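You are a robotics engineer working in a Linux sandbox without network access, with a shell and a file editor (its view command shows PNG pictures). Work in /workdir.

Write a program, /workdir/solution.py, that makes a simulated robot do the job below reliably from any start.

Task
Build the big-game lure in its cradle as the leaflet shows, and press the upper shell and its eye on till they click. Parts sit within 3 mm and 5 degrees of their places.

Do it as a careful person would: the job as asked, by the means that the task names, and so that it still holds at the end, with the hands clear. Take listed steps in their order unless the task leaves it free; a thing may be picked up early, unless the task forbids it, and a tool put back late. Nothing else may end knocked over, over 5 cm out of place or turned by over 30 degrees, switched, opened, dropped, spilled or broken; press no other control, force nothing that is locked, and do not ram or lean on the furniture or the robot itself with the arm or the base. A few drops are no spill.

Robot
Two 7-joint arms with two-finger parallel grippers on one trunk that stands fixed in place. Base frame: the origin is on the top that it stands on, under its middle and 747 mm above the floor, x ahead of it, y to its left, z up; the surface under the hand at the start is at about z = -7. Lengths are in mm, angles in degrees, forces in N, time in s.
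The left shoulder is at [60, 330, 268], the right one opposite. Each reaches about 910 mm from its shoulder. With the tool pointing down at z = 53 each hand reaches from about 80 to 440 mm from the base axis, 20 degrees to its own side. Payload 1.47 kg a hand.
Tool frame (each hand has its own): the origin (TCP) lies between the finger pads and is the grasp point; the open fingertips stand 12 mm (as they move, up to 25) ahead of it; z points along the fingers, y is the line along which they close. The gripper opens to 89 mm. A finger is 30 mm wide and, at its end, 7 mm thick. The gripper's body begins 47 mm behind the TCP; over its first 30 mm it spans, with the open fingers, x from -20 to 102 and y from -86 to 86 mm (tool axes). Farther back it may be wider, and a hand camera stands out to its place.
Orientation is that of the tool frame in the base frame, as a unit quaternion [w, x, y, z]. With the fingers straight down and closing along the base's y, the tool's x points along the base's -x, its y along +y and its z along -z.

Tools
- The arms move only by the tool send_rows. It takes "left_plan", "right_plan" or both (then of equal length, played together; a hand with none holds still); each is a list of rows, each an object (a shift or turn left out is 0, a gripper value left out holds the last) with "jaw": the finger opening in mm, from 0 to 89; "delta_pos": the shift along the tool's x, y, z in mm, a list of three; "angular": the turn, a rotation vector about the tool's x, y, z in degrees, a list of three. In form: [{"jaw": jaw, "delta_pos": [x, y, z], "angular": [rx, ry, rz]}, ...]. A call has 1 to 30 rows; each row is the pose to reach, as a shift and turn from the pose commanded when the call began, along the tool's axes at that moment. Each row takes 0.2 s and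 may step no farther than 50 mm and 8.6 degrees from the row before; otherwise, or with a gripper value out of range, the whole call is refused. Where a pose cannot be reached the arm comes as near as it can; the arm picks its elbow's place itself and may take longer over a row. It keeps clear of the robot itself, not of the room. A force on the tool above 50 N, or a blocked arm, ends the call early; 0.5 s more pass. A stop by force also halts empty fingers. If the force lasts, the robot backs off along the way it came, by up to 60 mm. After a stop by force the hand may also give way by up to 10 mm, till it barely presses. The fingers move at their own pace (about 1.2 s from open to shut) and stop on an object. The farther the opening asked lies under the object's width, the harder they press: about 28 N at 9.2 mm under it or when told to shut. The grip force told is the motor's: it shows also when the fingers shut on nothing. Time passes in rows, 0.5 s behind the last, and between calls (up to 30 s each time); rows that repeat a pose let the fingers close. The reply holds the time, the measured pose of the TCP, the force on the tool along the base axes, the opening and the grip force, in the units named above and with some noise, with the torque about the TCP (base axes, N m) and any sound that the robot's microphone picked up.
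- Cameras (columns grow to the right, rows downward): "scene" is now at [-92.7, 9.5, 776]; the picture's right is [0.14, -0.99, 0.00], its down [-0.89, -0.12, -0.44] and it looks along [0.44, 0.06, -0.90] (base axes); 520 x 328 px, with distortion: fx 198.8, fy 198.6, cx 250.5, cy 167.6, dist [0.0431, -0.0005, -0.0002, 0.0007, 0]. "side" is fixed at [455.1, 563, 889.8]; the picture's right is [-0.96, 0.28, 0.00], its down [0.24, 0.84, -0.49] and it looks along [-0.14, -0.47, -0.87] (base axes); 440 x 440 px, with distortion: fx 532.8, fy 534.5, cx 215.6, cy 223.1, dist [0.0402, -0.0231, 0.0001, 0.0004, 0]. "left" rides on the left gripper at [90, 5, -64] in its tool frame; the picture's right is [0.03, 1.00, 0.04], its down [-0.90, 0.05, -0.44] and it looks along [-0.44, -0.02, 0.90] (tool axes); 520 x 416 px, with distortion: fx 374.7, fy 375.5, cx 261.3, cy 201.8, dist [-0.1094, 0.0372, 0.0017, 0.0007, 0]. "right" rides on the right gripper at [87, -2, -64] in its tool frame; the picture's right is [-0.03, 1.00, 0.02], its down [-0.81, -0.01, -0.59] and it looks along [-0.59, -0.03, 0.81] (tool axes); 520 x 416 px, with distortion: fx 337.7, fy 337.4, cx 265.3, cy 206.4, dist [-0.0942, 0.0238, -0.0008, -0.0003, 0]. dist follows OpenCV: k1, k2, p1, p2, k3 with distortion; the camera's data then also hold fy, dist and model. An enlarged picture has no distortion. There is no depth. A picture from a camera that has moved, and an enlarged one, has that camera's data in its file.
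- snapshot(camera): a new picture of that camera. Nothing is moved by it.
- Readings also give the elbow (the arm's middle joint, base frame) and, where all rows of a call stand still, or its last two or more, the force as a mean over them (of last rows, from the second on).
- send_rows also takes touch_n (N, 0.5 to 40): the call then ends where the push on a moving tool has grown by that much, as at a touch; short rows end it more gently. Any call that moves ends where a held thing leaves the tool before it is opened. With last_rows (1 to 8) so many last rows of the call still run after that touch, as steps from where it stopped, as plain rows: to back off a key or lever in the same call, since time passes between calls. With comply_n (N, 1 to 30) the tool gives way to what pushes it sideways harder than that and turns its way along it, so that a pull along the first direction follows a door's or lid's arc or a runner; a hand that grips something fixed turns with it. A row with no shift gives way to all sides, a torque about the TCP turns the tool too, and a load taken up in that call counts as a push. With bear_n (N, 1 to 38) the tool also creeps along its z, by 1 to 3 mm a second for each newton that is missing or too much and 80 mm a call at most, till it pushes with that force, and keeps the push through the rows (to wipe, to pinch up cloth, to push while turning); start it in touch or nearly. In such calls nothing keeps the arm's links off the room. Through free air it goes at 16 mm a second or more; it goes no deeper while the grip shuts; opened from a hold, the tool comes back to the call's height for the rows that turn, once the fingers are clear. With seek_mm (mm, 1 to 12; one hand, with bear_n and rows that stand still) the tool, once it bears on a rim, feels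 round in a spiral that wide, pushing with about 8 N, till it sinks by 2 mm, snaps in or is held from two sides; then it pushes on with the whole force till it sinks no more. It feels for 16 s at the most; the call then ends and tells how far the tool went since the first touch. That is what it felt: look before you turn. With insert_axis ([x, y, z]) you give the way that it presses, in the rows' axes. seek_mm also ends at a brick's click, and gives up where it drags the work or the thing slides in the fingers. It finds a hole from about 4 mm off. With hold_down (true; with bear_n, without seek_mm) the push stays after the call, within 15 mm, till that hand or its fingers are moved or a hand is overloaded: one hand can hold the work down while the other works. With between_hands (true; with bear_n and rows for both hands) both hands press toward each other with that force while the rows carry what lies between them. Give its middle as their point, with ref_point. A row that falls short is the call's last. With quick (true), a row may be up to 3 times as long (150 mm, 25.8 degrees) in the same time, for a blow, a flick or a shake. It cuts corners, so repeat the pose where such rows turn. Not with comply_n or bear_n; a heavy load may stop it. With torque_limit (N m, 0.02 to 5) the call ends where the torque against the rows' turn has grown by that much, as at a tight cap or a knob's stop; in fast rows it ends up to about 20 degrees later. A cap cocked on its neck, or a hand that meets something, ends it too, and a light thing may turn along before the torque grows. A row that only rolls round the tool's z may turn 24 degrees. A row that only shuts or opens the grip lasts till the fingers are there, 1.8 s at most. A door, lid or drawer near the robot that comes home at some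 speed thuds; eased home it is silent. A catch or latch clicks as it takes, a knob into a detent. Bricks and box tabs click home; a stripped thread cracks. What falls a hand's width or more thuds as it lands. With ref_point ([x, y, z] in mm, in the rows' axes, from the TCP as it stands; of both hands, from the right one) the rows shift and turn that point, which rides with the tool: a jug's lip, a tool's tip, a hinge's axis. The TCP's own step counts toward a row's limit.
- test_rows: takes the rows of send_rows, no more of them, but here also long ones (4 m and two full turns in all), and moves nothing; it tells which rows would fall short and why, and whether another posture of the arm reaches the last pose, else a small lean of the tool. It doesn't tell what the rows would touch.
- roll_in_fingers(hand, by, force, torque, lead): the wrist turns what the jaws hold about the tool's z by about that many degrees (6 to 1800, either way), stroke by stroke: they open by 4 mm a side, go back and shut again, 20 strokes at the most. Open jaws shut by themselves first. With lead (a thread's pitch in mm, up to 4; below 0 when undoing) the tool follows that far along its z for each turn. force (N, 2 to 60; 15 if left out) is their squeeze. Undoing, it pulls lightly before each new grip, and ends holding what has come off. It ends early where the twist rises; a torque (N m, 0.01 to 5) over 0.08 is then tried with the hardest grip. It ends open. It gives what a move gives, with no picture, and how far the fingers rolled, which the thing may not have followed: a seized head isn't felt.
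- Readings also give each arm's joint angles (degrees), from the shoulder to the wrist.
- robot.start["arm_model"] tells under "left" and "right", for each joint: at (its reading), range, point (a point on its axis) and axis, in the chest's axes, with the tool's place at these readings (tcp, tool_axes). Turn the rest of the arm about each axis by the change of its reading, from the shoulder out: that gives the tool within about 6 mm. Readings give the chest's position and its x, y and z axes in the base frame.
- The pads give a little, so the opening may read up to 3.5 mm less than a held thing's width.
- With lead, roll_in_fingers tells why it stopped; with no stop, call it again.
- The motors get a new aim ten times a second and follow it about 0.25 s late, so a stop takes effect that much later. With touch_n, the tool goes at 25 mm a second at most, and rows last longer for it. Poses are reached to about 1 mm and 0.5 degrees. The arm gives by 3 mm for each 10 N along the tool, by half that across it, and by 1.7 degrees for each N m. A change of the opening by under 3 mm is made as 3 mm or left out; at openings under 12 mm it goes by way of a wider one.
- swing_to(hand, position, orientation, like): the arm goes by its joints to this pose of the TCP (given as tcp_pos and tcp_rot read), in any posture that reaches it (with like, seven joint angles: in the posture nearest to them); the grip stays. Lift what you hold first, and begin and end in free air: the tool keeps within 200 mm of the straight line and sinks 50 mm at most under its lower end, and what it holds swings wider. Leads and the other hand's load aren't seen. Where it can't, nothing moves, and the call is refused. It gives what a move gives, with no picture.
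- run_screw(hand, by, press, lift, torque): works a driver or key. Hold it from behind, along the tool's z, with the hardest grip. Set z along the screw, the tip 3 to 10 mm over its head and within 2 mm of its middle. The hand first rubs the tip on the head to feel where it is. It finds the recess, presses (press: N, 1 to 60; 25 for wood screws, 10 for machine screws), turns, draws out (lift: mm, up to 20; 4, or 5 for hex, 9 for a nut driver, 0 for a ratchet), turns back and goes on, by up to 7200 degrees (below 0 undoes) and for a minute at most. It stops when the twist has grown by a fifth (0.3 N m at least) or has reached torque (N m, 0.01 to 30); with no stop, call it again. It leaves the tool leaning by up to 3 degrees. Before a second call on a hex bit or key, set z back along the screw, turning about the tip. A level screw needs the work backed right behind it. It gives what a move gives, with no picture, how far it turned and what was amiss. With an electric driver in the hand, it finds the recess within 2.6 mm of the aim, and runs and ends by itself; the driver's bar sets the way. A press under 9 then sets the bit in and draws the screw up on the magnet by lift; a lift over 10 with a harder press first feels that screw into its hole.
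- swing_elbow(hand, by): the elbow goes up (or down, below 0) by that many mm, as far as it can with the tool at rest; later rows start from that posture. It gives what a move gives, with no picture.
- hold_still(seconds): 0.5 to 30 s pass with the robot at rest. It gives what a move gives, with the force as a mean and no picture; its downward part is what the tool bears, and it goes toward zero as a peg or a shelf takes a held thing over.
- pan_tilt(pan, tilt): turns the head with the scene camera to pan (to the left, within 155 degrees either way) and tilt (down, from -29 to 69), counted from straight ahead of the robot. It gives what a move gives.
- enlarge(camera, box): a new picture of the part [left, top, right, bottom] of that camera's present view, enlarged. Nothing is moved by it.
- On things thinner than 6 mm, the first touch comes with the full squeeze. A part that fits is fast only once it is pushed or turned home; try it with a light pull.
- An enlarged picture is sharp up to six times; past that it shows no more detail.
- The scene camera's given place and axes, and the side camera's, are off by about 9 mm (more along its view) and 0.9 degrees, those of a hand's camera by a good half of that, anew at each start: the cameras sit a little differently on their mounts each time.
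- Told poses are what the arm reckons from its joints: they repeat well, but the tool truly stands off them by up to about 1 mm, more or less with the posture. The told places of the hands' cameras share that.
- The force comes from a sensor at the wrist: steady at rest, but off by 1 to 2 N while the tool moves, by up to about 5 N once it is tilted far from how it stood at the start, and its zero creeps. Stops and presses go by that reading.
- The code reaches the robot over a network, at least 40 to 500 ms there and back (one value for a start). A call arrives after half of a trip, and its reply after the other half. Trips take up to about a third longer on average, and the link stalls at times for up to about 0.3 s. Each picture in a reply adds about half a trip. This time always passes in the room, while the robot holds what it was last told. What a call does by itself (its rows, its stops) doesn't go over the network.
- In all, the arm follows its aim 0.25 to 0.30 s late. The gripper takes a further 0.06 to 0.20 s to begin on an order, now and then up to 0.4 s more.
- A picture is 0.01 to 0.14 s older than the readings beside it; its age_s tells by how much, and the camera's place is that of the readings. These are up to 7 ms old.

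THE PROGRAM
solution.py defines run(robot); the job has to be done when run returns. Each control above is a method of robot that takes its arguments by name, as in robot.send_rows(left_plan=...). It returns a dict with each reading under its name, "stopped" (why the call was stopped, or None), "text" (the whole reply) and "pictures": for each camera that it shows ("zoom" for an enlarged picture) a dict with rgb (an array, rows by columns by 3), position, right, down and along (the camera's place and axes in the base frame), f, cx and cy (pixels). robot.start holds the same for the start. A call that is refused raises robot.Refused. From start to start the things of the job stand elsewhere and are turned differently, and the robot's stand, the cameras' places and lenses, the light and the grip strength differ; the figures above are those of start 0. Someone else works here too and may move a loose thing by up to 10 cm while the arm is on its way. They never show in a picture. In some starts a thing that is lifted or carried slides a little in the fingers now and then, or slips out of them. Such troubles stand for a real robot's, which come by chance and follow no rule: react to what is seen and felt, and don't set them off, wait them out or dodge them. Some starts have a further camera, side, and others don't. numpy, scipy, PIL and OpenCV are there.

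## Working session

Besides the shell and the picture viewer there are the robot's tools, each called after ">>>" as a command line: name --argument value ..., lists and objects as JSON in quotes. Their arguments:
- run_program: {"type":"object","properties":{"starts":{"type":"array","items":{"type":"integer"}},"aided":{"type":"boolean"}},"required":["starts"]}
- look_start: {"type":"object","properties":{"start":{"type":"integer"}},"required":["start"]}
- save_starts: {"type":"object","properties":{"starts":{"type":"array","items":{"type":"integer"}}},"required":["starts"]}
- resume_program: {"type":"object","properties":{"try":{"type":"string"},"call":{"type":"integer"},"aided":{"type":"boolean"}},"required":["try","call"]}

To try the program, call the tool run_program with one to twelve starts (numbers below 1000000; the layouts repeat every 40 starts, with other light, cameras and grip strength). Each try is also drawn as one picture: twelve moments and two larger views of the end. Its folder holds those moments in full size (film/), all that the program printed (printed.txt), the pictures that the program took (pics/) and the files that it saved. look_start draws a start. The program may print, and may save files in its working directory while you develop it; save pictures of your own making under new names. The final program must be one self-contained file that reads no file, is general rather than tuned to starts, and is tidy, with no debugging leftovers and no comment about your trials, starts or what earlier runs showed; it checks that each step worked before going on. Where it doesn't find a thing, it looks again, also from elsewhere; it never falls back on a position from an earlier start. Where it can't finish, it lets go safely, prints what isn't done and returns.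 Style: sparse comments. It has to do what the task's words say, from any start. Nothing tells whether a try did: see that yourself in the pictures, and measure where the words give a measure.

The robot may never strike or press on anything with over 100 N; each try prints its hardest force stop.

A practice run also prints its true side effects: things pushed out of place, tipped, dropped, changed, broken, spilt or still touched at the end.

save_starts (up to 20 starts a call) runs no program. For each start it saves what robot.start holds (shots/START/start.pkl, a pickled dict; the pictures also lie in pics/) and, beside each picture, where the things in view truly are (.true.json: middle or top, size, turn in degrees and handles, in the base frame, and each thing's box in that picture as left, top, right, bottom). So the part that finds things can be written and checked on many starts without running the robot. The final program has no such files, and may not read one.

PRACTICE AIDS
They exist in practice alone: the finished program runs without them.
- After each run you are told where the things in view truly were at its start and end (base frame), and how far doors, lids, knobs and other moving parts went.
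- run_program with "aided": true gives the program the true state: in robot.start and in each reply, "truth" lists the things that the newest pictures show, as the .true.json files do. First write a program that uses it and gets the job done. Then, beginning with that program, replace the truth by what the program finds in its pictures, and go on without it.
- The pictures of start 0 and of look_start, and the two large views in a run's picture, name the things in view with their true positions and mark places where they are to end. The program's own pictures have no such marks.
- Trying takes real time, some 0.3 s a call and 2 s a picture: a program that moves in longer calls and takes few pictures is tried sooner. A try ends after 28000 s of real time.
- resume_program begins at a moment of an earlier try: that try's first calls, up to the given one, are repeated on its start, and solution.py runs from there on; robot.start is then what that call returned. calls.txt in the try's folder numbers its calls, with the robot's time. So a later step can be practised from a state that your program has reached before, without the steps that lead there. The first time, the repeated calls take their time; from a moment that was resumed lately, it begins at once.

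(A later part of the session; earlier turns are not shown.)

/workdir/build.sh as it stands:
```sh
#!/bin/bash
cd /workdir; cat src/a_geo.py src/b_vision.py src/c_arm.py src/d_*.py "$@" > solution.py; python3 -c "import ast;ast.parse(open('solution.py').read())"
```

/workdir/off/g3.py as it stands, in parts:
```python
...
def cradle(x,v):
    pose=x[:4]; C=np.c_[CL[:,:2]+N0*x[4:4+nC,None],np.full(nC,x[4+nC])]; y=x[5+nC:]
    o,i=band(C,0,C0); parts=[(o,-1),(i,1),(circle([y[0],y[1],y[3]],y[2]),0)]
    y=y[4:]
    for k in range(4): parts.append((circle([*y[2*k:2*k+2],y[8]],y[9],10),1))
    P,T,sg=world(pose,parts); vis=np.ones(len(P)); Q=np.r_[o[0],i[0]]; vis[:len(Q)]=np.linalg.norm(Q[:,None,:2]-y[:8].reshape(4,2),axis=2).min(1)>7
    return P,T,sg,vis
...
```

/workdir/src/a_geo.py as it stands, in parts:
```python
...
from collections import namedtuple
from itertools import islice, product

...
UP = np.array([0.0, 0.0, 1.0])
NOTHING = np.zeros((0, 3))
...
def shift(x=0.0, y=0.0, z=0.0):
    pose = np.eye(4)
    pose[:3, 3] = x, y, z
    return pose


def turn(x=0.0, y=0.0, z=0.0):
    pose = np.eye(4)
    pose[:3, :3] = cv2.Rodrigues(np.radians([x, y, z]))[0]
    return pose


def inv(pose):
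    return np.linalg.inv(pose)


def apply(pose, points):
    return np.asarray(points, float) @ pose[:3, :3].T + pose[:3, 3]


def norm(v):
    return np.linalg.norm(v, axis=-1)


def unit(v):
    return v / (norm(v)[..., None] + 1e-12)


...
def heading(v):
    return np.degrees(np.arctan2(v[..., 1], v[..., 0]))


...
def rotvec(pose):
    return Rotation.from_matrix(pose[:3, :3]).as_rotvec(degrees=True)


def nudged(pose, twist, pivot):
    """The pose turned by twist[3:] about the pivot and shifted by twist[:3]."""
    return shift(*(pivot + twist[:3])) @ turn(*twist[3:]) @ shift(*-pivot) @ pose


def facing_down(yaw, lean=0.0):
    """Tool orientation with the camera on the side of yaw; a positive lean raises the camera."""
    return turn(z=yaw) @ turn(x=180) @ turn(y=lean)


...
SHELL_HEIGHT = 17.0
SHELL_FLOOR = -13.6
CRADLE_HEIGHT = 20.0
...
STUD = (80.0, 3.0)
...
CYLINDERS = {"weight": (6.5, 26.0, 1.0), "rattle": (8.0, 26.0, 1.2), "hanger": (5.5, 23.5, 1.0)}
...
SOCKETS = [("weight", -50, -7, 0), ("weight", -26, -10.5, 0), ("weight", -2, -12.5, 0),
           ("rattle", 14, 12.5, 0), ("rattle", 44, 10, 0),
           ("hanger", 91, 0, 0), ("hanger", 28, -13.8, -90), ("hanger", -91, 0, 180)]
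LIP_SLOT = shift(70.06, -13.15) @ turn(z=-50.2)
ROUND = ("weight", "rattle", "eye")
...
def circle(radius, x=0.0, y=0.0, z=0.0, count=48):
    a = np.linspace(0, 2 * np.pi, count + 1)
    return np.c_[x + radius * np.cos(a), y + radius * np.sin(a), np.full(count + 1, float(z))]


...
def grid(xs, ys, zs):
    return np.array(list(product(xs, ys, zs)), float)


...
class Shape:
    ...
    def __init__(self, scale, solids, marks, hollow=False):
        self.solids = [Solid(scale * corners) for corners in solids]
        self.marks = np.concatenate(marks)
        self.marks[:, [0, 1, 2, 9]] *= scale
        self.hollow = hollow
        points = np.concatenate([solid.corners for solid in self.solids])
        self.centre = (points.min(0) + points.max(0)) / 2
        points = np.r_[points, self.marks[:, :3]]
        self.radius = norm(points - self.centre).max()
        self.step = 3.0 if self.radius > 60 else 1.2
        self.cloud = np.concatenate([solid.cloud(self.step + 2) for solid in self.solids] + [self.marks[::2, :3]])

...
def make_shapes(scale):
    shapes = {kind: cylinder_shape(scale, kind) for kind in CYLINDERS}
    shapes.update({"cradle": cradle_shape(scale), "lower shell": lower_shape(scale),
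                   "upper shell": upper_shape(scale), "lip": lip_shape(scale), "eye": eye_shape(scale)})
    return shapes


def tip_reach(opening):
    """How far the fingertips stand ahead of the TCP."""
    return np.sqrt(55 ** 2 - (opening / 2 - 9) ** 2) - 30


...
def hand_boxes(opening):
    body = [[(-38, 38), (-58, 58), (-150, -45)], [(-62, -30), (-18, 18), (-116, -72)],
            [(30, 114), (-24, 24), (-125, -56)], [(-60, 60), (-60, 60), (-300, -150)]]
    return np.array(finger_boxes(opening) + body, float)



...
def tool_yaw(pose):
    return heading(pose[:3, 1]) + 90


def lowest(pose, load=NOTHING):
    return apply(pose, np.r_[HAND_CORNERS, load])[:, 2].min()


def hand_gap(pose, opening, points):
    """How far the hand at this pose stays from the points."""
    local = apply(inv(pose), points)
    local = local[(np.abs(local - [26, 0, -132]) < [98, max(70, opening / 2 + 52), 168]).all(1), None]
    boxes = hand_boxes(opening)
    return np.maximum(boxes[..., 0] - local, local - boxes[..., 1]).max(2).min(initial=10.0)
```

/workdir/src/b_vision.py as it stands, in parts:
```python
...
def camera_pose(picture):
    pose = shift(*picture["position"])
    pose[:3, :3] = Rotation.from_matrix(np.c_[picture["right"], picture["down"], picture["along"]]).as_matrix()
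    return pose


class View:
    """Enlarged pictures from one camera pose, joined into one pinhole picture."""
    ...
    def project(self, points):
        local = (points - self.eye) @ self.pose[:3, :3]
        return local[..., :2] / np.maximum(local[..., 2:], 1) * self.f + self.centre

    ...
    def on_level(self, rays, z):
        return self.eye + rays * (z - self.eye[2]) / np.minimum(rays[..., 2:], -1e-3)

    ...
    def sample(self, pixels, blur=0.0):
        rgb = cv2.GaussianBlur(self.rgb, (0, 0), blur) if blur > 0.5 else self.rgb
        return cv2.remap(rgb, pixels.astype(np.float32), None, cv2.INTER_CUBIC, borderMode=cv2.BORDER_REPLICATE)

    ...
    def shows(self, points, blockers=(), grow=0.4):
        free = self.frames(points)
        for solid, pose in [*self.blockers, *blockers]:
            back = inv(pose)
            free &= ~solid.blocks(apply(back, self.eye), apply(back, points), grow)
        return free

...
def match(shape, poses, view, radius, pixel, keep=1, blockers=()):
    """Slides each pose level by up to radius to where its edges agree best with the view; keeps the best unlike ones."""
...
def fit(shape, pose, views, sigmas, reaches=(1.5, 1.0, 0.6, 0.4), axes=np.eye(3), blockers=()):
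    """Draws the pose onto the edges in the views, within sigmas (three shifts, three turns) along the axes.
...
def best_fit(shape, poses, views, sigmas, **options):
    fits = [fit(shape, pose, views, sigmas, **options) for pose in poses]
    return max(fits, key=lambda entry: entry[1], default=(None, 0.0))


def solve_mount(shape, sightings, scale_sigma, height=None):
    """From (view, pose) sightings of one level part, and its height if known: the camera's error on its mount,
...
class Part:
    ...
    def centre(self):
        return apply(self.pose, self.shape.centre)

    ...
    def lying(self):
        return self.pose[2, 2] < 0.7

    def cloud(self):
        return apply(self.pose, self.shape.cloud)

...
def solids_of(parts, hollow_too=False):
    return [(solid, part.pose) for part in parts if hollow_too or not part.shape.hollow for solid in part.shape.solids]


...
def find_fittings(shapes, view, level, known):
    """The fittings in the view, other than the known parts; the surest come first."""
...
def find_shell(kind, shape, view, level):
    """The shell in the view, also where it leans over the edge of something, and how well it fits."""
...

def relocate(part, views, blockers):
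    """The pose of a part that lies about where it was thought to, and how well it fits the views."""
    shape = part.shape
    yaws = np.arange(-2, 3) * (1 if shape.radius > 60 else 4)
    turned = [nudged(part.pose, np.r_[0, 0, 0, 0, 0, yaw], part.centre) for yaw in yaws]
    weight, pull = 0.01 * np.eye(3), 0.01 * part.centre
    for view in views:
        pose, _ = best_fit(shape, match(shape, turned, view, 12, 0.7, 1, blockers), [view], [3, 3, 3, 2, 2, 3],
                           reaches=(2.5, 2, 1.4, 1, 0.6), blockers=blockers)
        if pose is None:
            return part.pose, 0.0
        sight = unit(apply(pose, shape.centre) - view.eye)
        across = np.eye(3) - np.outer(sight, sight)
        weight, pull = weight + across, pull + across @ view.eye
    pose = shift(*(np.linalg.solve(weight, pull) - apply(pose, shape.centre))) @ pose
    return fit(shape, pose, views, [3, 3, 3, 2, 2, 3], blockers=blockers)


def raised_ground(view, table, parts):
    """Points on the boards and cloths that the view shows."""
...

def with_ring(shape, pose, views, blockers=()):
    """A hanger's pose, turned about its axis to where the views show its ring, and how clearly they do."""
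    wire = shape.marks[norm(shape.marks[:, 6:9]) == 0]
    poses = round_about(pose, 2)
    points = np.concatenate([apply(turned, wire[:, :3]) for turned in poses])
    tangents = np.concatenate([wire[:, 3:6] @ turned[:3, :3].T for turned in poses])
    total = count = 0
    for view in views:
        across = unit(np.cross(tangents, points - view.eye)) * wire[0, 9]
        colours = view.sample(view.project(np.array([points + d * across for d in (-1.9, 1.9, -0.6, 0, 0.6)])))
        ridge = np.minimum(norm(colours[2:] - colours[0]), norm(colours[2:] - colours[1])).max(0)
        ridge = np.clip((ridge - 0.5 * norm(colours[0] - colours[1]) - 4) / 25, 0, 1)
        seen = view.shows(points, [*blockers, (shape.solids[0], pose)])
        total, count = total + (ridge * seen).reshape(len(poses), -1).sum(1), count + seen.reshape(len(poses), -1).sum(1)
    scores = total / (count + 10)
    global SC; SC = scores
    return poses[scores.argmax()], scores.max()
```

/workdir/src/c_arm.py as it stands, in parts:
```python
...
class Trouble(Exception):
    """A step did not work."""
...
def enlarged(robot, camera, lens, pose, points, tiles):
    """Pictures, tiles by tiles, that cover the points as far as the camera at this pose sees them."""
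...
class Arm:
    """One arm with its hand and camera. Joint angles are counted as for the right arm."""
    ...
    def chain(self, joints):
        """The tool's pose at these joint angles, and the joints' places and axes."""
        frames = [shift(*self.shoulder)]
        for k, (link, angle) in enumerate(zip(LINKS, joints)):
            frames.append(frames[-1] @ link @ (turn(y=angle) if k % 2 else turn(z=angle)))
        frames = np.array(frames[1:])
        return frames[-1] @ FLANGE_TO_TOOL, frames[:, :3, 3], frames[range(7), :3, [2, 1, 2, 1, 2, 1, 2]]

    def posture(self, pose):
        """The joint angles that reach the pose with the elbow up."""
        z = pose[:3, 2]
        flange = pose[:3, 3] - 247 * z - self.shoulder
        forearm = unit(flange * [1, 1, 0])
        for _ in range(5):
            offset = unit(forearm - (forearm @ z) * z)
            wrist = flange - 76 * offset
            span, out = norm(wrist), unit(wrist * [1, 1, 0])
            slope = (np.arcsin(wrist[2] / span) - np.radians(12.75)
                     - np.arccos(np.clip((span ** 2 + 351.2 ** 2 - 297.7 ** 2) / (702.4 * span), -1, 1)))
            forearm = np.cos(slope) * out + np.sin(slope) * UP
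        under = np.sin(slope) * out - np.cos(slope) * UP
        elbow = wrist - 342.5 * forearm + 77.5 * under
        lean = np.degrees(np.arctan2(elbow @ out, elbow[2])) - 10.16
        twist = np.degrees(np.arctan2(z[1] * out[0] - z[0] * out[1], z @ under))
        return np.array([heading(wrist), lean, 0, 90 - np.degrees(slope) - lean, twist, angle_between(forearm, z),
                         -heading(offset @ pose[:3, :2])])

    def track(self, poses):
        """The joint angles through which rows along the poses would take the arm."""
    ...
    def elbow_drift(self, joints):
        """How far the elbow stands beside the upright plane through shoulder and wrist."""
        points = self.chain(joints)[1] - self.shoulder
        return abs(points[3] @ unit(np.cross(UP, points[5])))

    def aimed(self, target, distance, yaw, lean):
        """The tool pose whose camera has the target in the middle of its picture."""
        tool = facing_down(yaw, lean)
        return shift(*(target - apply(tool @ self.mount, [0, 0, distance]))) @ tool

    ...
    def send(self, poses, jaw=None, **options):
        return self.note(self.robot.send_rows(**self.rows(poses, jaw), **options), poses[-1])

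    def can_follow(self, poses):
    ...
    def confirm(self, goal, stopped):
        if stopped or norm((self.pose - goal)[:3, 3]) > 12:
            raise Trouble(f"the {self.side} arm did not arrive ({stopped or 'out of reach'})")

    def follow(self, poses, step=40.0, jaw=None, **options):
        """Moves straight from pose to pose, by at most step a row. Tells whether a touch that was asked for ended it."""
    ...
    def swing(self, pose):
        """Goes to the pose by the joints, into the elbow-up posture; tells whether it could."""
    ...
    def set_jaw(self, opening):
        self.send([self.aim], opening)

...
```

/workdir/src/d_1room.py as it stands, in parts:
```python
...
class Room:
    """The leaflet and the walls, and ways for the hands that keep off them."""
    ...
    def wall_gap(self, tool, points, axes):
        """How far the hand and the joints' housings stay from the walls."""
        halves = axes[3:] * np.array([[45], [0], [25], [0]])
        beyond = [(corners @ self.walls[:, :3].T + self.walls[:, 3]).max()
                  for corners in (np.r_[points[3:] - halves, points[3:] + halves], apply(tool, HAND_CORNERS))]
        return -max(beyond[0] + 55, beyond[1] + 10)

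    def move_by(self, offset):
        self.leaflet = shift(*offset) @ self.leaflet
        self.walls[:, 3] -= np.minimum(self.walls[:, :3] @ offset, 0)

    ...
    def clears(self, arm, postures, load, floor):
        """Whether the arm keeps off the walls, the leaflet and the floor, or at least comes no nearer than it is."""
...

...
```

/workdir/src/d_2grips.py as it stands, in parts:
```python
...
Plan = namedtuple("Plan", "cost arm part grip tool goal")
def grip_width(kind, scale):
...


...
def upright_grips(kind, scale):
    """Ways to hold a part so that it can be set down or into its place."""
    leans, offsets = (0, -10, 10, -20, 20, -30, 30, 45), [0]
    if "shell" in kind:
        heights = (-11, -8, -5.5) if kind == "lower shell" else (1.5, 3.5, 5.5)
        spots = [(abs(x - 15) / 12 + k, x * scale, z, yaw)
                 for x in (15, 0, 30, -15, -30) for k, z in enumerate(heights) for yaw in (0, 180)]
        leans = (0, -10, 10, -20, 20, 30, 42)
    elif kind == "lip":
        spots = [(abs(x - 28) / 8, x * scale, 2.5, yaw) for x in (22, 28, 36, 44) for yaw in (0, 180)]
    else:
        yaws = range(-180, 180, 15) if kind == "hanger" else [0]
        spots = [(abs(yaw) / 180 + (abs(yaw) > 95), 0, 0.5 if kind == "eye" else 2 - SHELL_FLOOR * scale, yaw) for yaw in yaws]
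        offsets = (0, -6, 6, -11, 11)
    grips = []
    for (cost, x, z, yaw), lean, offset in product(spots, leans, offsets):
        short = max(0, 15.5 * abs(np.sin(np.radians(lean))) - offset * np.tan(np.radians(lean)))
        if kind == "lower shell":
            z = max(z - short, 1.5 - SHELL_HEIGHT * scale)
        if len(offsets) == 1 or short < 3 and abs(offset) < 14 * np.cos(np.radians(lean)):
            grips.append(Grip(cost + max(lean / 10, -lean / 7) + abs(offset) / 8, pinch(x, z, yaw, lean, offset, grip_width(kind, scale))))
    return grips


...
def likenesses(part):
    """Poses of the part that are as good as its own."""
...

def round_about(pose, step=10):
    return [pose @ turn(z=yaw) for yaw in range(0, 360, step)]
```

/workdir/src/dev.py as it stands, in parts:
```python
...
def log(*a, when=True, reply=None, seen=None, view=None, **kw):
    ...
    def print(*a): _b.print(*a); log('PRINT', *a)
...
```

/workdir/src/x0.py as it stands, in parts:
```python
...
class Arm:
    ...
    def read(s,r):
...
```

```bash
cd /workdir && python3 - <<'E'
import re
def sub(path, old, new, count=1):
    s=open(path).read(); assert old in s, old; open(path,'w').write(s.replace(old,new,count))
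sub('src/c_arm.py','for _ in range(5):\n            offset','for _ in range(8):\n            offset')
sub('src/a_geo.py','SHELL_FLOOR = -13.6','SHELL_FLOOR = -14.1')
sub('src/a_geo.py','from itertools import islice, product','from contextlib import suppress\nfrom itertools import cycle, islice, product')
sub('src/a_geo.py','''        self.hollow = hollow
''','''        self.wire = self.marks[norm(self.marks[:, 6:9]) == 0]
        self.hollow = hollow
''')
sub('src/a_geo.py','''        self.step = 3.0 if self.radius > 60 else 1.2
''','''        self.large = self.radius > 60
        self.step = 3.0 if self.large else 1.2
''')
sub('src/a_geo.py','''def facing_down(''','''def round_about(pose, step=10):
    return [pose @ turn(z=yaw) for yaw in range(0, 360, step)]


def levelled(pose):
    return shift(*pose[:3, 3]) @ turn(z=heading(pose[:3, 0]))


def facing_down(''')
sub('src/d_2grips.py','''

def round_about(pose, step=10):
    return [pose @ turn(z=yaw) for yaw in range(0, 360, step)]
''','')
sub('src/d_2grips.py','(abs(x - 28) / 8, x * scale','(abs(x - 28) / 8 + (yaw == 0), x * scale')
s=open('src/b_vision.py').read()
s=s[:s.index('\n\ndef with_ring')]
s=s.replace('''def relocate(part, views, blockers):''','''def with_ring(shape, pose, views, blockers=(), within=180):
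    """A hanger's pose, turned about its axis if the views show its ring elsewhere, and how clearly they show it."""
    if not len(shape.wire):
        return pose, 1.0
    poses = [pose @ turn(z=yaw) for yaw in (0, *range(-within, within, 2))]
    points = np.concatenate([apply(turned, shape.wire[:, :3]) for turned in poses])
    tangents = np.concatenate([shape.wire[:, 3:6] @ turned[:3, :3].T for turned in poses])
    total = count = 0
    for view in views:
        across = unit(np.cross(tangents, points - view.eye)) * shape.wire[0, 9]
        colours = view.sample(view.project(np.array([points + d * across for d in (-1.9, 1.9, -0.6, 0, 0.6)])))
        ridge = np.minimum(norm(colours[2:] - colours[0]), norm(colours[2:] - colours[1])).max(0)
        ridge = np.clip((ridge - 0.5 * norm(colours[0] - colours[1]) - 4) / 25, 0, 1).reshape(len(poses), -1)
        seen = view.shows(points, [*blockers, (shape.solids[0], pose)]).reshape(len(poses), -1)
        total, count = total + (ridge * seen).sum(1), count + seen.sum(1)
    scores = total / (count + 10)
    best = scores.argmax() if scores.max() > max(0.38, scores[0] + 0.15) else 0
    return poses[best], scores[best]


def relocate(part, views, blockers):''')
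s=s.replace('''    return fit(shape, pose, views, [3, 3, 3, 2, 2, 3], blockers=blockers)
''','''    pose, _ = fit(shape, pose, views, [3, 3, 3, 2, 2, 3], blockers=blockers)
    return fit(shape, with_ring(shape, pose, views, blockers)[0], views, [1, 1, 1, 1, 1, 3], blockers=blockers)
''').replace('(1 if shape.radius > 60 else 4)','(1 if shape.large else 4)')
open('src/b_vision.py','w').write(s)
E
cat > src/d_3job.py <<'E'

# ---------------------------------------------------------------- the job

Step = namedtuple("Step", "name kind x y z yaw entry")
# entry: how far above its place a part first meets what guides it
STEPS = ([Step("lower shell", "lower shell", 0, 0, 0, 0, 10.0)]
         + [Step(f"{kind} at {x} mm", kind, x, y, SHELL_FLOOR, yaw, 8.7 if kind == "hanger" else 10.7)
            for kind, x, y, yaw in SOCKETS]
         + [Step("lip", "lip", *apply(LIP_SLOT, [-8.3, 0, 0]), heading(LIP_SLOT[:3, 0]), 13.6),
            Step("upper shell", "upper shell", 0, 0, 0, 0, 13.6), Step("eye", "eye", *STUD, SHELL_HEIGHT, 0, 4.0)])
SNAP_ON = ("upper shell", "eye")
FREE_SPOTS = [(x, -54) for x in (-110, -70, -25, 115)] + [(x, 38) for x in (-110, -70, 110)]
CARRY_HEIGHT = 76.0
# shifts in x and y and turns by which a part is rubbed over the mouth of its guide
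RINGS = [(*point[:2], 0) for radius, count in ((0.8, 6), (1.6, 10)) for point in circle(radius, count=count)]
ACROSS = [(0, 0.7 * k, 0) for k in (1, 0, -1, -2, -1, 0, 1, 2, 3)]
TWISTS = [(0, 0, 3 * k) for k in (1, 0, -1, -2, 0, 1, 2, 3, 0, -2, -3)]


def around(centre, radius):
    return circle(radius, *centre, 12)


def rescaled(pose, view, scale):
    """Where a part of nominal size would look as one of that scale does at the pose."""
    return shift(*((pose[:3, 3] - view.eye) * (1 / scale - 1))) @ pose


def cheapest_first(options):
    return [option for _, option in sorted(options, key=lambda entry: entry[0])]


class Bench:
    """What is known of the work place, and the arms' moves and looks in it. One arm works at a time."""

    def __init__(self, robot):
        self.robot = robot
        self.left, self.right = self.arms = Arm(robot, "left"), Arm(robot, "right")
        self.arm = self.room = self.cradle = self.lure = self.held = None
        self.scale, self.shapes, self.table = 1.0, make_shapes(1.0), -5.0
        self.loose, self.built, self.ground = [], [], NOTHING
        self.tables, self.last_seen, self.variety = {}, {}, cycle((0, 0, 20, -20, 35, -10, -35))

    # what stands where

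    def place_of(self, step):
        return shift(*np.multiply((step.x, step.y, step.z), self.scale)) @ turn(z=step.yaw)

    def part(self, kind, pose):
        return Part(kind, self.shapes[kind], pose)

    def in_place(self, step):
        return self.part(step.kind, self.lure @ self.place_of(step))

    def fixed_parts(self):
        return [self.part("cradle", self.cradle)] + [self.in_place(step) for step in self.built]

    def topmost(self):
        """The cradle or shell that the next part goes onto."""
        return [part for part in self.fixed_parts() if part.shape.large][-1]

    def load(self):
        """Points of the held part, in the tool frame."""
        return self.held.cloud()[::7] if self.held else NOTHING

    def raised(self, pose, load=NOTHING):
        return shift(z=max(0, self.table + CARRY_HEIGHT - lowest(pose, load))) @ pose

    # moving

    def try_swings(self, route):
        """Goes along the route by the joints, in as few swings as keep clear; tells whether it could."""
        arm, joints, stops = self.arm, self.arm.joints, []
        while route:
            ways = ((k, np.linspace(joints, arm.posture(route[k]), 25)) for k in reversed(range(min(len(route), 5))))
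            k = next((k for k, way in ways if self.room.clears(arm, way, self.load(), self.table + 68)), None)
            if k is None:
                log('no swing')
                return False
            stops.append(route[k])
            joints, route = arm.posture(route[k]), route[k + 1:]
        return all(arm.swing(pose) for pose in stops)

    def try_move(self, goal, jaw=None):
        """Goes through free air, by rows where the elbow stays up and clear, else by swings; tells whether it could."""
        arm, start, load = self.arm, self.arm.pose, self.load()
        route = self.room.route(arm, start, goal, load)
        postures = arm.track(route)
        foreseeable = np.abs(postures[:, 2]).max() < 65
        by_rows = ((foreseeable or self.room.is_roomy(arm)) and self.room.clears(arm, postures, load, self.table)
                   and arm.can_follow(route))
        drift_allowed = np.clip(self.room.wall_gap(*arm.chain(postures[-1])) / 3, 10, 60)
        if not (by_rows and foreseeable and arm.elbow_drift(postures[-1]) < drift_allowed) and self.try_swings(route):
            if jaw is not None:
                arm.set_jaw(jaw)
            return True
        if not by_rows or arm.pose is not start:
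            log('no move', goal, by_rows)
            return False
        arm.follow(route, 25 if self.held else 40, jaw)
        return True

    def move(self, goal, jaw=None):
        if self.try_move(goal, jaw):
            return
        over = shift(*self.arm.shoulder[:2]) @ turn(z=self.arm.bearing(goal)) @ shift(310, 0, 290) @ facing_down(0)
        if not (self.try_move(over, jaw) and self.try_move(goal, jaw)):
            raise Trouble(f"the {self.arm.side} arm finds no way")

    def park(self):
        arm, outward = self.arm, 1 if self.arm is self.left else -1
        bearing = 0.0 if arm is self.left else -25.0
        if self.cradle is not None:
            bearing = outward * max(outward * bearing, outward * arm.bearing(self.cradle) + (70 if arm is self.left else 85))
        options = []
        for less, radius in product((0, 10, 20, 30), (250, 290)):
            pose = shift(*arm.shoulder[:2]) @ turn(z=bearing - outward * less) @ shift(radius, 0, 305) @ facing_down(0)
            options.append((less / 4 + radius / 40 + self.room.cost(arm, pose), pose))
        if not any(self.try_move(pose) for pose in cheapest_first(options)):
            self.move(cheapest_first(options)[0])

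    def arm_for(self, spot):
        return min(self.arms, key=lambda arm: norm(arm.shoulder[:2] - spot[:2]) - 60 * (arm is self.arm))

    def use(self, arm):
        if self.arm not in (None, arm):
            self.park()
        self.arm = arm
        if arm in self.tables:
            lift = shift(z=self.tables[arm] - self.table)
            self.table, self.cradle, self.lure = self.tables[arm], lift @ self.cradle, lift @ self.lure

    def touch(self, spot, doubt):
        """Sets the shut fingertips on the spot; gives the height at which they meet it."""
        arm, options = self.arm, []
        for yaw in (0, 30, -30, 60, -60, 120, -120, 180):
            pose = shift(*spot) @ shift(z=tip_reach(0)) @ facing_down(tool_yaw(arm.pose) + yaw)
            options.append((round(max(self.room.cost(arm, pose), self.room.cost(arm, self.raised(pose)))), pose))
        tool = cheapest_first(options)[0]
        self.move(self.raised(tool), 0)
        arm.set_jaw(0)
        if arm.follow([shift(z=doubt) @ tool], 3, touch_n=6) or not arm.follow([shift(z=-doubt) @ tool], 0.6, touch_n=4):
            raise Trouble("the fingertips did not meet the work where it was seen")
        return arm.pose[2, 3] - tip_reach(0)

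    # looking

    def look(self, points, tiles=1):
        view = self.arm.look(points, tiles)
        view.blockers.append((Room.STAND, self.room.leaflet))
        return view

    def look_from(self, points, distance, yaws, lean=0.0, tiles=1):
        """Goes to a pose that has the camera about at that distance, lean and one of the yaws, and looks."""
        options = []
        for yaw, more_yaw, more_lean, farther in product(yaws, (0, -20, 20, -50, 50), (0, -12, 12, 24), (0, -30, 50)):
            pose = self.arm.aimed(points.mean(0), distance + farther, yaw + more_yaw, lean + more_lean)
            pose = self.raised(pose, self.load())
            liking = abs(more_yaw) / 15 + abs(more_lean) / 10 + abs(farther) / 40
            options.append((liking + self.room.cost(self.arm, pose, self.load()), pose))
        poses = cheapest_first(option for option in options if option[0] < 30)
        if any(self.try_move(pose, None if self.held or distance < 185 else 89) for pose in poses[:4] + poses[4:60:7]):
            return self.look(points, tiles)
        raise Trouble(f"the {self.arm.side} arm finds no place to look from")

    def scene_view(self, points):
        lens = self.robot.snapshot(camera="scene")["pictures"]["scene"]
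        return View(enlarged(self.robot, "scene", lens, camera_pose(lens), points, 2))

    def find_room(self):
        self.robot.pan_tilt(pan=0, tilt=60)
        self.room = Room(self.scene_view(around([300, 0, 0], 1100)), self.table)
        log('room', self.room.leaflet, self.room.walls.ravel(), self.room.walls @ [60, 330, 0, 1])

    def clear_view(self):
        """Takes both hands up, over the leaflet's height, and aside."""
        self.find_room()
        for self.arm in self.arms:
            self.try_move(shift(z=max(0, 315 - self.arm.pose[2, 3])) @ self.arm.pose)
        for self.arm in self.arms:
            with suppress(Trouble):
                self.park()
        self.find_room()
        for self.arm in self.arms:
            self.park()

    def find_cradle(self):
        shape = self.shapes["cradle"]
        for pan, y in ((0, 0), (-20, -250), (20, 250)):
            self.robot.pan_tilt(pan=pan, tilt=60)
            view = self.scene_view(grid((40, 640), (y - 450, y + 420), [0]))
            middle, poses = shift(250, y - 50, self.table + CRADLE_HEIGHT), []
            for size in (0.93, 0.965, 1, 1.035, 1.07):
                poses += match(shape, round_about(rescaled(middle, view, size), 2), view, 240, 2.2, keep=2)
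            pose, share = best_fit(shape, poses, [view], [20, 20, 20, 0.7, 0.7, 3], reaches=(8, 6, 4, 3, 2, 1.5))
            log('scene', share, view=view)
            if share > 0.6:
                self.cradle = shift(*view.on_level(pose[:3, 3] - view.eye, middle[2, 3])) @ turn(z=heading(pose[:3, 0]))
                return
        raise Trouble("the cradle is not to be seen")

    def calibrate(self, arm):
        """Finds the hand camera's true place, the cradle and the lure's size from several views of the cradle."""
        self.use(arm)
        shape, sightings, first = self.shapes["cradle"], [], self.cradle
        scale_sigma = 0.001 if self.tables else 0.05
        for roll, lean, distance in ((0, 5, 280), (60, -12, 200), (135, 20, 400), (115, -10, 200), (-70, 30, 190),
                                     (-130, -5, 330), (-30, 0, 240), (30, 20, 350), (90, 5, 260), (-90, 5, 230)):
            try:
                view = self.look_from(apply(self.cradle, grid((-135, 135), (-50, 50), [0])), distance,
                                      [arm.bearing(self.cradle) + roll], lean)
            except Trouble:
                continue
            poses = [rescaled(self.cradle, view, size) @ turn(z=yaw)
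                     for size in (1, 0.94, 0.97, 1.03, 1.06) for yaw in (-2, -1, 0, 1, 2)]
            pose, share = best_fit(shape, match(shape, poses, view, 45, 1.2), [view], [10, 10, 10, 0.7, 0.7, 3],
                                   reaches=(4, 3, 2, 1.2, 0.8, 0.6))
            log('cal', roll, share, when=share < 0.8)
            if share > 0.55:
                sightings.append((view, pose))
                _, self.cradle, _, slack = solve_mount(shape, sightings, scale_sigma)
            if share <= 0.55 or slack > 1.5:
                self.find_work()
                sightings = []
            if len(sightings) == 6:
                break
        if len(sightings) < 4:
            raise Trouble(f"the {arm.side} camera's views of the cradle disagree")
        error, self.cradle, size, slack = solve_mount(shape, sightings, scale_sigma, self.touch(self.cradle[:3, 3], 8))
        log('calibrated', error, self.cradle, size * self.scale, slack)
        if not self.tables and norm((self.cradle - first)[:2, 3]) < 40:
            self.room.move_by((self.cradle - first)[:3, 3])
        arm.mount_error = error
        self.scale *= size
        self.shapes = make_shapes(self.scale)
        self.table = self.tables[arm] = self.cradle[2, 3] - CRADLE_HEIGHT * self.scale
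        self.lure = self.cradle @ shift(z=SHELL_HEIGHT * self.scale)
        arm.follow([self.raised(arm.pose)])

    def shift_work(self, pose):
        change = pose @ inv(self.topmost().pose)
        if not self.built or norm((change @ self.cradle - self.cradle)[:3, 3]) > 4:
            self.cradle = change @ self.cradle
        if self.lure is not None:
            self.lure = change @ self.lure

    def find_work(self):
        """Looks for the cradle with what is built in it, which is not where it was."""
        top = self.topmost()
        for roll in (0, 70, -70):
            view = self.look_from(around(top.centre, 230), 380, [self.arm.bearing(top.pose) + roll], 10, 2)
            held = [self.part(self.held.kind, view.tool @ self.held.pose)] if self.held else []
            poses = [found for size in ((1,) if self.tables else (1, 0.94, 0.97, 1.03, 1.06)) for found in match(
                top.shape, round_about(rescaled(top.pose, view, size), 2), view, 160, 1.8, keep=2)]
            pose, share = best_fit(top.shape, poses, [view], [10, 10, 5, 0.3, 0.3, 3], reaches=(4, 3, 2, 1, 0.6),
                                   blockers=solids_of(held, True))
            log('find_work', share, view=view)
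            if share > 0.55:
                spot = view.on_level(pose[:3, 3] - view.eye, top.pose[2, 3])
                return self.shift_work(shift(*spot) @ turn(z=heading(pose[:3, 0])))
        raise Trouble(f"the {top.kind} is not to be seen")

    def sight_work(self, view, others=()):
        """Corrects the lure's pose by the view; tells whether it was there."""
        top = self.topmost()
        inside = [part for part in self.fixed_parts() if not part.shape.large and top.kind == "lower shell"]
        blockers = solids_of([*inside, *others], True)
        poses = [top.pose] + match(top.shape, [top.pose @ turn(z=yaw) for yaw in (0, -1, 1)], view, 6, 0.7, 1, blockers)
        pose, share = best_fit(top.shape, poses, [view], [2, 2, 1, 0.2, 0.2, 1], blockers=blockers)
        log('work', share, inv(top.pose) @ pose, view=view, parts=[top, *inside, *others], scale=self.scale)
        if share > 0.45:
            self.shift_work(levelled(pose))
        return share > 0.45

    def survey(self, spot, yaw):
        """Looks over the spot, and forgets the loose parts that have gone from there."""
        self.use(self.arm_for(spot))
        view = self.look_from(around([*spot, self.table], 260), 380, [yaw], tiles=3)
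        for part in list(self.loose):
            blockers = solids_of([other for other in self.loose if other is not part])
            if view.shows(part.cloud()[::9], blockers).mean() > 0.8 and relocate(part, [view], blockers)[1] < 0.4:
                self.forget(part)
        log('survey', spot, yaw, view=view, scale=self.scale, table=self.table, side=self.arm.side, leaflet=self.room.leaflet, parts=self.fixed_parts())
        return view

    def forget(self, part):
        self.loose.remove(part)
        self.last_seen[part.kind] = part.centre

    def lacking(self, kinds):
        todo = [step.kind for step in STEPS if step not in self.built]
        return [kind for kind in kinds if todo.count(kind) > sum(part.kind == kind for part in self.loose)]

    def search(self, kinds, looks=12):
        """Looks, from one place after another, till the parts of these kinds that are still needed are found."""
        x, y = self.cradle[:2, 3]
        side = 1 if "shell" in kinds[0] else -1
        beside = (x + 10, y + 275 * side)
        spots = [(beside, 0), (beside, 75), (beside, -75), ((x, y), 0), ((x + 100, y + 380 * side), 0),
                 ((x - 70, y + 400 * side), 0), ((x - 70, y), 60), ((x, y - 275 * side), 0), ((x + 130, y + 150 * side), 0)]
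        if kinds[0] in self.last_seen:
            near = self.last_seen[kinds[0]][:2]
            spots = [(near, 0), (near, 90), spots[0], (near, -90)] + spots[1:]
        for count, (spot, yaw) in enumerate(spots[:looks]):
            if not self.lacking(kinds) or count > 1 and len(kinds) == 1 and any(p.kind in kinds for p in self.loose):
                return
            try:
                view = self.survey(np.array(spot), yaw + next(self.variety))
            except Trouble:
                continue
            if side == 1:
                found = [find_shell(kind, self.shapes[kind], view, self.table + 7) for kind in self.lacking(kinds)]
                self.loose += [part for part, share in found if share > 0.6]
            for level in (6, 22)[:1 + (count > 2)]:
                if side == -1 and self.lacking(kinds):
                    self.loose += find_fittings(self.shapes, view, self.table + level, self.loose + self.fixed_parts())
            self.ground = np.r_[self.ground[~view.shows(self.ground)], raised_ground(view, self.table, self.loose)]
            log('loose', [(p.kind[:3] + 'L' * p.lying.item(), *p.centre.round().astype(int).tolist()) for p in self.loose])
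E
cat > src/d_4job.py <<'E'


class Job(Bench):
    def __init__(self, robot):
        super().__init__(robot)
        self.tried, self.origin = [], None

    # planning

    def obstacles(self, part):
        """Points of the other parts, and of the surfaces that the fingertips may come close to."""
        slab = grid(np.arange(-135, 136, 5), np.arange(-71, 55, 5), (0, -7, -14)) * self.scale
        fixed = self.fixed_parts()
        others = [other for other in self.loose if other is not part] + [p for p in fixed if "shell" not in p.kind]
        surfaces = [self.ground, apply(self.cradle, slab)] + [p.cloud() for p in fixed if "shell" in p.kind]
        return np.concatenate([other.cloud() for other in others]), np.concatenate(surfaces)

    def gap(self, pose, opening, obstacles):
        things, surfaces = (hand_gap(pose, opening, points) for points in obstacles)
        table = apply(pose, np.concatenate([grid(*box) for box in hand_boxes(opening)]))[:, 2].min() - self.table
        return min(things, surfaces + 3.5, table + 3.5)

    def pose_cost(self, arm, pose, width, obstacles, load):
        gap = self.gap(pose, width + 6, obstacles)
        reach = max(self.room.cost(arm, pose), self.room.cost(arm, self.raised(pose, load)))
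        return reach + min(max(0, (5 - gap) / 1.2) ** 2, 100) + 30 * (gap < 0)

    def distrust(self, part, grip):
        """The extra cost of a part, and of a grip on it, that did not work before."""
        return sum(2 + 3 * (norm(rotvec(inv(plan.grip) @ grip)) < 8)
                   for plan in self.tried if norm(plan.part.centre - part.centre) < 8)

    def plans(self, arms, parts, step, near=None):
        """Ways to bring one of the parts to its place, or to stand it up first; the easiest come first."""
        options, ready, width = [], [], grip_width(step.kind, self.scale)
        obstacles = {part: self.obstacles(part) for part in parts}
        for arm, part in product(arms, parts):
            for cost, grip in (righting_grips if part.lying else upright_grips)(step.kind, self.scale):
                options.append((cost + self.distrust(part, grip) + 20 * (arm is not self.arm_for(part.centre)), arm, part, grip))
        for floor, arm, part, grip in sorted(options, key=lambda option: option[0]):
            while ready and ready[0].cost <= floor + 1:
                yield ready.pop(0)
            goals = likenesses(self.in_place(step))
            if part.lying:
                goals = [goal for spot in FREE_SPOTS for goal in round_about(self.cradle @ shift(*np.multiply(spot, self.scale)), 30)]
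            load = apply(inv(grip), part.shape.cloud[::7])
            there, here = ([points[norm(points[:, :2] - spot[:2]) < radius] for points in obstacles[part]]
                           for spot, radius in ((goals[0][:3, 3], 400 if part.lying else 130), (part.centre, 170)))
            put, goal = min(((self.pose_cost(arm, goal @ grip, width, there, load), goal) for goal in goals), key=lambda entry: entry[0])
            picks = [(self.pose_cost(arm, pose @ grip, width, here, load)
                      + (0 if near is None else min(3, norm(rotvec(inv(near) @ pose @ grip)) / 12)), pose) for pose in likenesses(part)]
            for k in range(min(3, len(picks))):
                cost, pose = min(picks[k * len(picks) // min(3, len(picks)):][:max(1, len(picks) // 3)], key=lambda entry: entry[0])
                ready.append(Plan(floor + cost + put, arm, part, grip, pose @ grip, goal))
            ready.sort(key=lambda plan: plan.cost)
        yield from ready

    def choose(self, arms, parts, step, near=None):
        for plan in islice(self.plans(arms, parts, step, near), 24):
            if plan.cost > 70:
                log('plan cost', plan.cost)
                break
            self.use(plan.arm)
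            load = apply(inv(plan.grip), plan.part.shape.cloud[::7])
            above, across = self.raised(plan.tool, load), self.raised(plan.goal @ plan.grip, load)
            way = self.room.route(plan.arm, plan.arm.pose, above) + [plan.tool, above]
            if plan.arm.can_follow(way + self.room.route(plan.arm, above, across, load) + [plan.goal @ plan.grip]):
                log('plan', step.name, plan.arm.side, plan.cost, 'tool', plan.tool, 'grip', plan.grip, 'put', plan.goal @ plan.grip)
                return plan, above
        raise Trouble(f"there is no way to take the {step.kind}")

    def widest_opening(self, pose, part):
        width, obstacles = grip_width(part.kind, self.scale), self.obstacles(part)
        least = min(4.0, self.gap(pose, width + 6, obstacles) - 0.3)
        return next(width + more for more in (16, 12, 9, 6) if self.gap(pose, width + more, obstacles) >= least)

    # taking

    def examine(self, part, views):
        """Measures the part and its neighbours in close views."""
        near = [other for other in self.loose + self.fixed_parts()[1:] if other is not part
                and norm(other.centre - part.centre) < 40 + part.shape.radius + other.shape.radius]
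        pose, share = relocate(part, views, solids_of(near, True))
        log('examine', part.kind, share, pose, 'moved', apply(pose, part.shape.centre) - part.centre, 'foot', apply(pose, part.shape.cloud)[:, 2].min() - self.table, view=views[-1], parts=[part, *near], scale=self.scale)
        if share < (0.62 if part.kind in ROUND else 0.52):
            self.forget(part)
            raise Trouble(f"the {part.kind} is not where it was")
        part.pose = pose
        for other in near:
            if other in self.loose and len(views) > 1 and not other.shape.large:
                pose, share = relocate(other, views, solids_of([part] + [rest for rest in near if rest is not other]))
                if share > 0.6:
                    other.pose = pose

    def approach(self, step):
        """Picks a part for the step, measures it from two sides and gives the plan, with the hand above it."""
        self.search([step.kind])
        parts = [part for part in self.loose if part.kind == step.kind]
        if not parts:
            raise Trouble(f"no {step.kind} is to be seen")
        plan, above = self.choose(self.arms, parts, step)
        part = plan.part
        radius, distance, tiles = (125, 260, 2) if part.shape.large else (part.shape.radius + 28, 180, 1)
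        try:
            yaws = [tool_yaw(above) + side * 80 for side in (-1, 1)]
            aside = self.look_from(around(part.centre, radius), distance, yaws, tiles=tiles)
            self.examine(part, [aside])
            for _ in range(3):
                self.move(above, self.widest_opening(plan.tool, part))
                self.examine(part, [aside, self.look(around(part.centre, radius), tiles)])
                plan, above = self.choose([self.arm], [part], step, plan.tool)
                if norm(rotvec(inv(self.arm.pose) @ above)) < 25:
                    break
        finally:
            self.tried.append(plan)
        self.move(above, self.widest_opening(plan.tool, part))
        return plan

    def take(self, plan):
        """Grips the part and lifts it."""
        arm, part, above = self.arm, plan.part, self.arm.aim
        opening, width = self.widest_opening(plan.tool, part), grip_width(part.kind, self.scale)
        way_in = shift(*(40 * unit(UP - plan.tool[2, 1] * plan.tool[:3, 1]))) @ plan.tool
        self.forget(part)
        arm.follow([way_in], jaw=opening)
        if arm.follow([plan.tool], 3, touch_n=6) and norm((arm.pose - plan.tool)[:3, 3]) > 3:
            raise Trouble(f"the fingers met something above the {part.kind}")
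        arm.set_jaw(0)
        log('gripped', arm.opening, width, 'from', opening, 'off', inv(plan.tool) @ arm.pose, arm.force)
        if not -(10 if part.shape.large else 3.6) < arm.opening - width < 3 or arm.opening < 1.2:
            arm.set_jaw(opening)
            raise Trouble(f"the fingers missed the {part.kind}")
        self.origin = plan.tool @ inv(plan.grip)
        self.held = self.part(part.kind, inv(arm.pose) @ self.origin)
        self.held.pose[1, 3] = inv(plan.grip)[1, 3]
        if part.kind == "lip":
            self.held.pose = shift(*(self.held.centre - apply(inv(plan.grip), part.shape.centre)) * [1, 0, 1]) @ inv(plan.grip)
        arm.follow([way_in, above], 12)

    # putting

    def sight_held(self, view):
        """Corrects the held part's pose in the hand by the view, in case it has slid."""
        held, shape = self.held, self.held.shape
        pose, across, pads = view.tool @ held.pose, view.tool[:3, 1], apply(view.tool, [0, 0, 18])
        sight = unit(apply(pose, shape.centre) - view.eye)
        axes = np.c_[np.cross(across, sight), across, sight]
        turns = [0.2, 1.5, 0.2] if held.kind == "lip" else [1.5] * 3
        sigmas = [2, 1, 2 if shape.large else 0.15, *turns]
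        found, share = fit(shape, pose, [view], sigmas, axes=axes)
        pitches = np.r_[0, -6:7] * (1.5 if shape.large else 4)
        for slid in match(shape, [nudged(pose, np.r_[0, 0, 0, pitch * across], pads) for pitch in pitches], view, 16, 0.5, 2):
            slid = shift(*(sight * ((pads - apply(slid @ inv(pose), pads)) @ sight))) @ slid
            slid, more = fit(shape, slid, [view], [3, 1, 3, *np.multiply(turns, 2)], (2.5, 2, 1.5, 1, 0.6, 0.4), axes)
            if more > share + 0.12:
                found, share = slid, more
        if held.kind == "hanger":
            found, share = fit(shape, with_ring(shape, found, [view], within=40)[0], [view], sigmas, axes=axes)
        log('held', held.kind[:5], share, view.tool[:3, :3].T @ (apply(found, shape.centre) - apply(pose, shape.centre)), view.tool[:3, :3].T @ rotvec(found @ inv(pose)), 'y', apply(inv(view.tool) @ found, shape.centre)[1])
        if share < 0.4:
            log('lost', view=view, parts=[self.part(held.kind, pose)], scale=self.scale)
            raise Trouble(f"the {held.kind} is not in the hand as it should be")
        held.pose = inv(view.tool) @ found
        return self.part(held.kind, found)

    def sight(self, place):
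        """Looks at the held part and its place together; tells whether the place was seen."""
        reach = self.held.shape.radius + 8
        points = np.r_[apply(self.arm.pose, around(self.held.centre, reach)), around((self.lure @ place)[:3, 3], reach + 21)]
        view = self.look(points, 1 + self.held.shape.large)
        return self.sight_work(view, [self.sight_held(view)])

    def tool_for(self, place):
        return self.lure @ place @ inv(self.held.pose)

    def hover(self, place):
        """Carries the held part over its place, a shell first beside it since it would hide it."""
        for _ in range(3):
            above = self.raised(self.tool_for(place), self.load())
            poses = [above @ shift(y=y) for y in ((-65, 65) if self.held.shape.large else [0])]
            poses.sort(key=lambda pose: self.room.cost(self.arm, pose, self.load()) + norm((pose - self.arm.pose)[:3, 3]) / 200)
            if not any(self.try_move(pose) for pose in poses):
                self.move(poses[0])
            if self.sight(place):
                return self.move(self.raised(self.tool_for(place), self.load()))
            self.find_work()
        raise Trouble("the lure is not where it was")

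    def lower(self, tool):
        """Lowers the hand straight to a little under the pose's height, till it touches; gives the height that is left."""
        arm = self.arm
        touched = arm.follow([shift(z=tool[2, 3] - 4.5 - arm.aim[2, 3]) @ arm.aim], 1.5, touch_n=5)
        log('lowered', touched, arm.pose[2, 3] - tool[2, 3], inv(tool) @ arm.pose, arm.force)
        return arm.pose[2, 3] - tool[2, 3] if touched else None

    def feel(self, pattern):
        """Rubs the held part about under a light push; tells whether it sank into its guide."""
        arm, start = self.arm, self.arm.aim
        frame, last = levelled(start @ self.held.pose), start
        for x, y, yaw in pattern:
            pose = frame @ shift(x, y, -1.6) @ turn(z=yaw) @ inv(frame) @ start
            arm.aim, last = last, pose
            arm.confirm(pose, arm.send([pose] * 2))
            log('  feel', x, y, yaw, (arm.pose - start)[:3, 3], arm.force)
            if arm.pose[2, 3] < start[2, 3] - 1.0:
                return True
        arm.aim = last
        arm.send([shift(z=1) @ start] * 2)
        return False

    def slide_held(self, drop):
        """Moves the held part's pose along the camera's line of sight, so that it lies lower by about drop."""
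        arm = self.arm
        sight = unit(self.held.centre - (arm.mount @ arm.mount_error)[:3, 3])
        self.held.pose = shift(*(sight * np.clip(drop / max(-arm.pose[2, :3] @ sight, 0.6), -3, 5))) @ self.held.pose

    def release(self):
        part = self.part(self.held.kind, self.arm.pose @ self.held.pose)
        self.arm.set_jaw(self.widest_opening(self.arm.pose, part))
        self.held, self.last_seen[part.kind] = None, part.centre
        self.arm.follow([shift(z=18) @ self.arm.aim, shift(z=18) @ self.raised(self.arm.aim)], 10)
        return part

    def insert(self, step, goal):
        arm, place, entry = self.arm, inv(self.lure) @ goal, step.entry * self.scale
        home = 3.0 if step.kind in SNAP_ON else 1.7
        for attempt in range(3):
            self.hover(place)
            if not arm.follow([shift(z=entry + 6) @ self.tool_for(place)], 5, touch_n=6):
                if not self.held.shape.large:
                    self.sight(place)
                tool = self.tool_for(place)
                arm.follow([shift(z=entry + 4) @ tool], 2, touch_n=6)
                first = left = self.lower(tool)
                for _ in range(3):
                    if left is not None and left > home:
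                        wired = step.kind == "hanger" and left < entry - 3.5
                        if not self.feel(TWISTS if wired else ACROSS if step.kind == "lip" and attempt != 1 else RINGS):
                            break
                        left = self.lower(tool)
                if left is not None and left < (home if attempt < 2 else max(home, entry - 5)):
                    return self.release()
                if first is not None and 2 < abs(first - entry + 1) < 4.5 and step.kind in CYLINDERS:
                    self.slide_held(first - entry + 1)
            arm.follow([self.raised(arm.aim, self.load())], 10)
        raise Trouble(f"the {step.name} does not go in")

    def set_down(self, goal):
        tool = goal @ inv(self.held.pose)
        self.move(self.raised(tool, self.load()))
        if not self.arm.follow([shift(z=7) @ tool], 4, touch_n=6):
            self.lower(tool)
        self.loose.append(self.release())

    def stand_up(self, goal):
        self.move(self.raised(goal @ inv(self.held.pose), self.load()))
        self.sight_held(self.look(apply(self.arm.pose, around(self.held.centre, self.held.shape.radius + 15))))
        self.set_down(goal)

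    def press(self, step):
        """Presses the part home with the shut fingertips, till it clicks."""
        arm = self.arm
        for x, deeper in ((0, 0), (0, 2), (40, 2), (-40, 2)):
            top = (*STUD, 24.4) if step.kind == "eye" else (x, 2, SHELL_HEIGHT)
            spot = apply(self.lure, np.multiply(top, self.scale))
            before = self.touch(spot + UP, 5)
            arm.send([arm.aim] * 10, bear_n=38)
            log('bear', before - spot[2], arm.force, arm.clicked)
            if deeper and not arm.clicked:
                arm.send([arm.aim @ shift(z=deeper * k / 8) for k in range(1, 9)])
            arm.follow([shift(z=25) @ self.raised(arm.aim)], 10)
            if arm.clicked:
                return
        self.loose.append(self.in_place(step))
        raise Trouble(f"the {step.name} does not click")

    # checking

    def seat_of(self, step, view):
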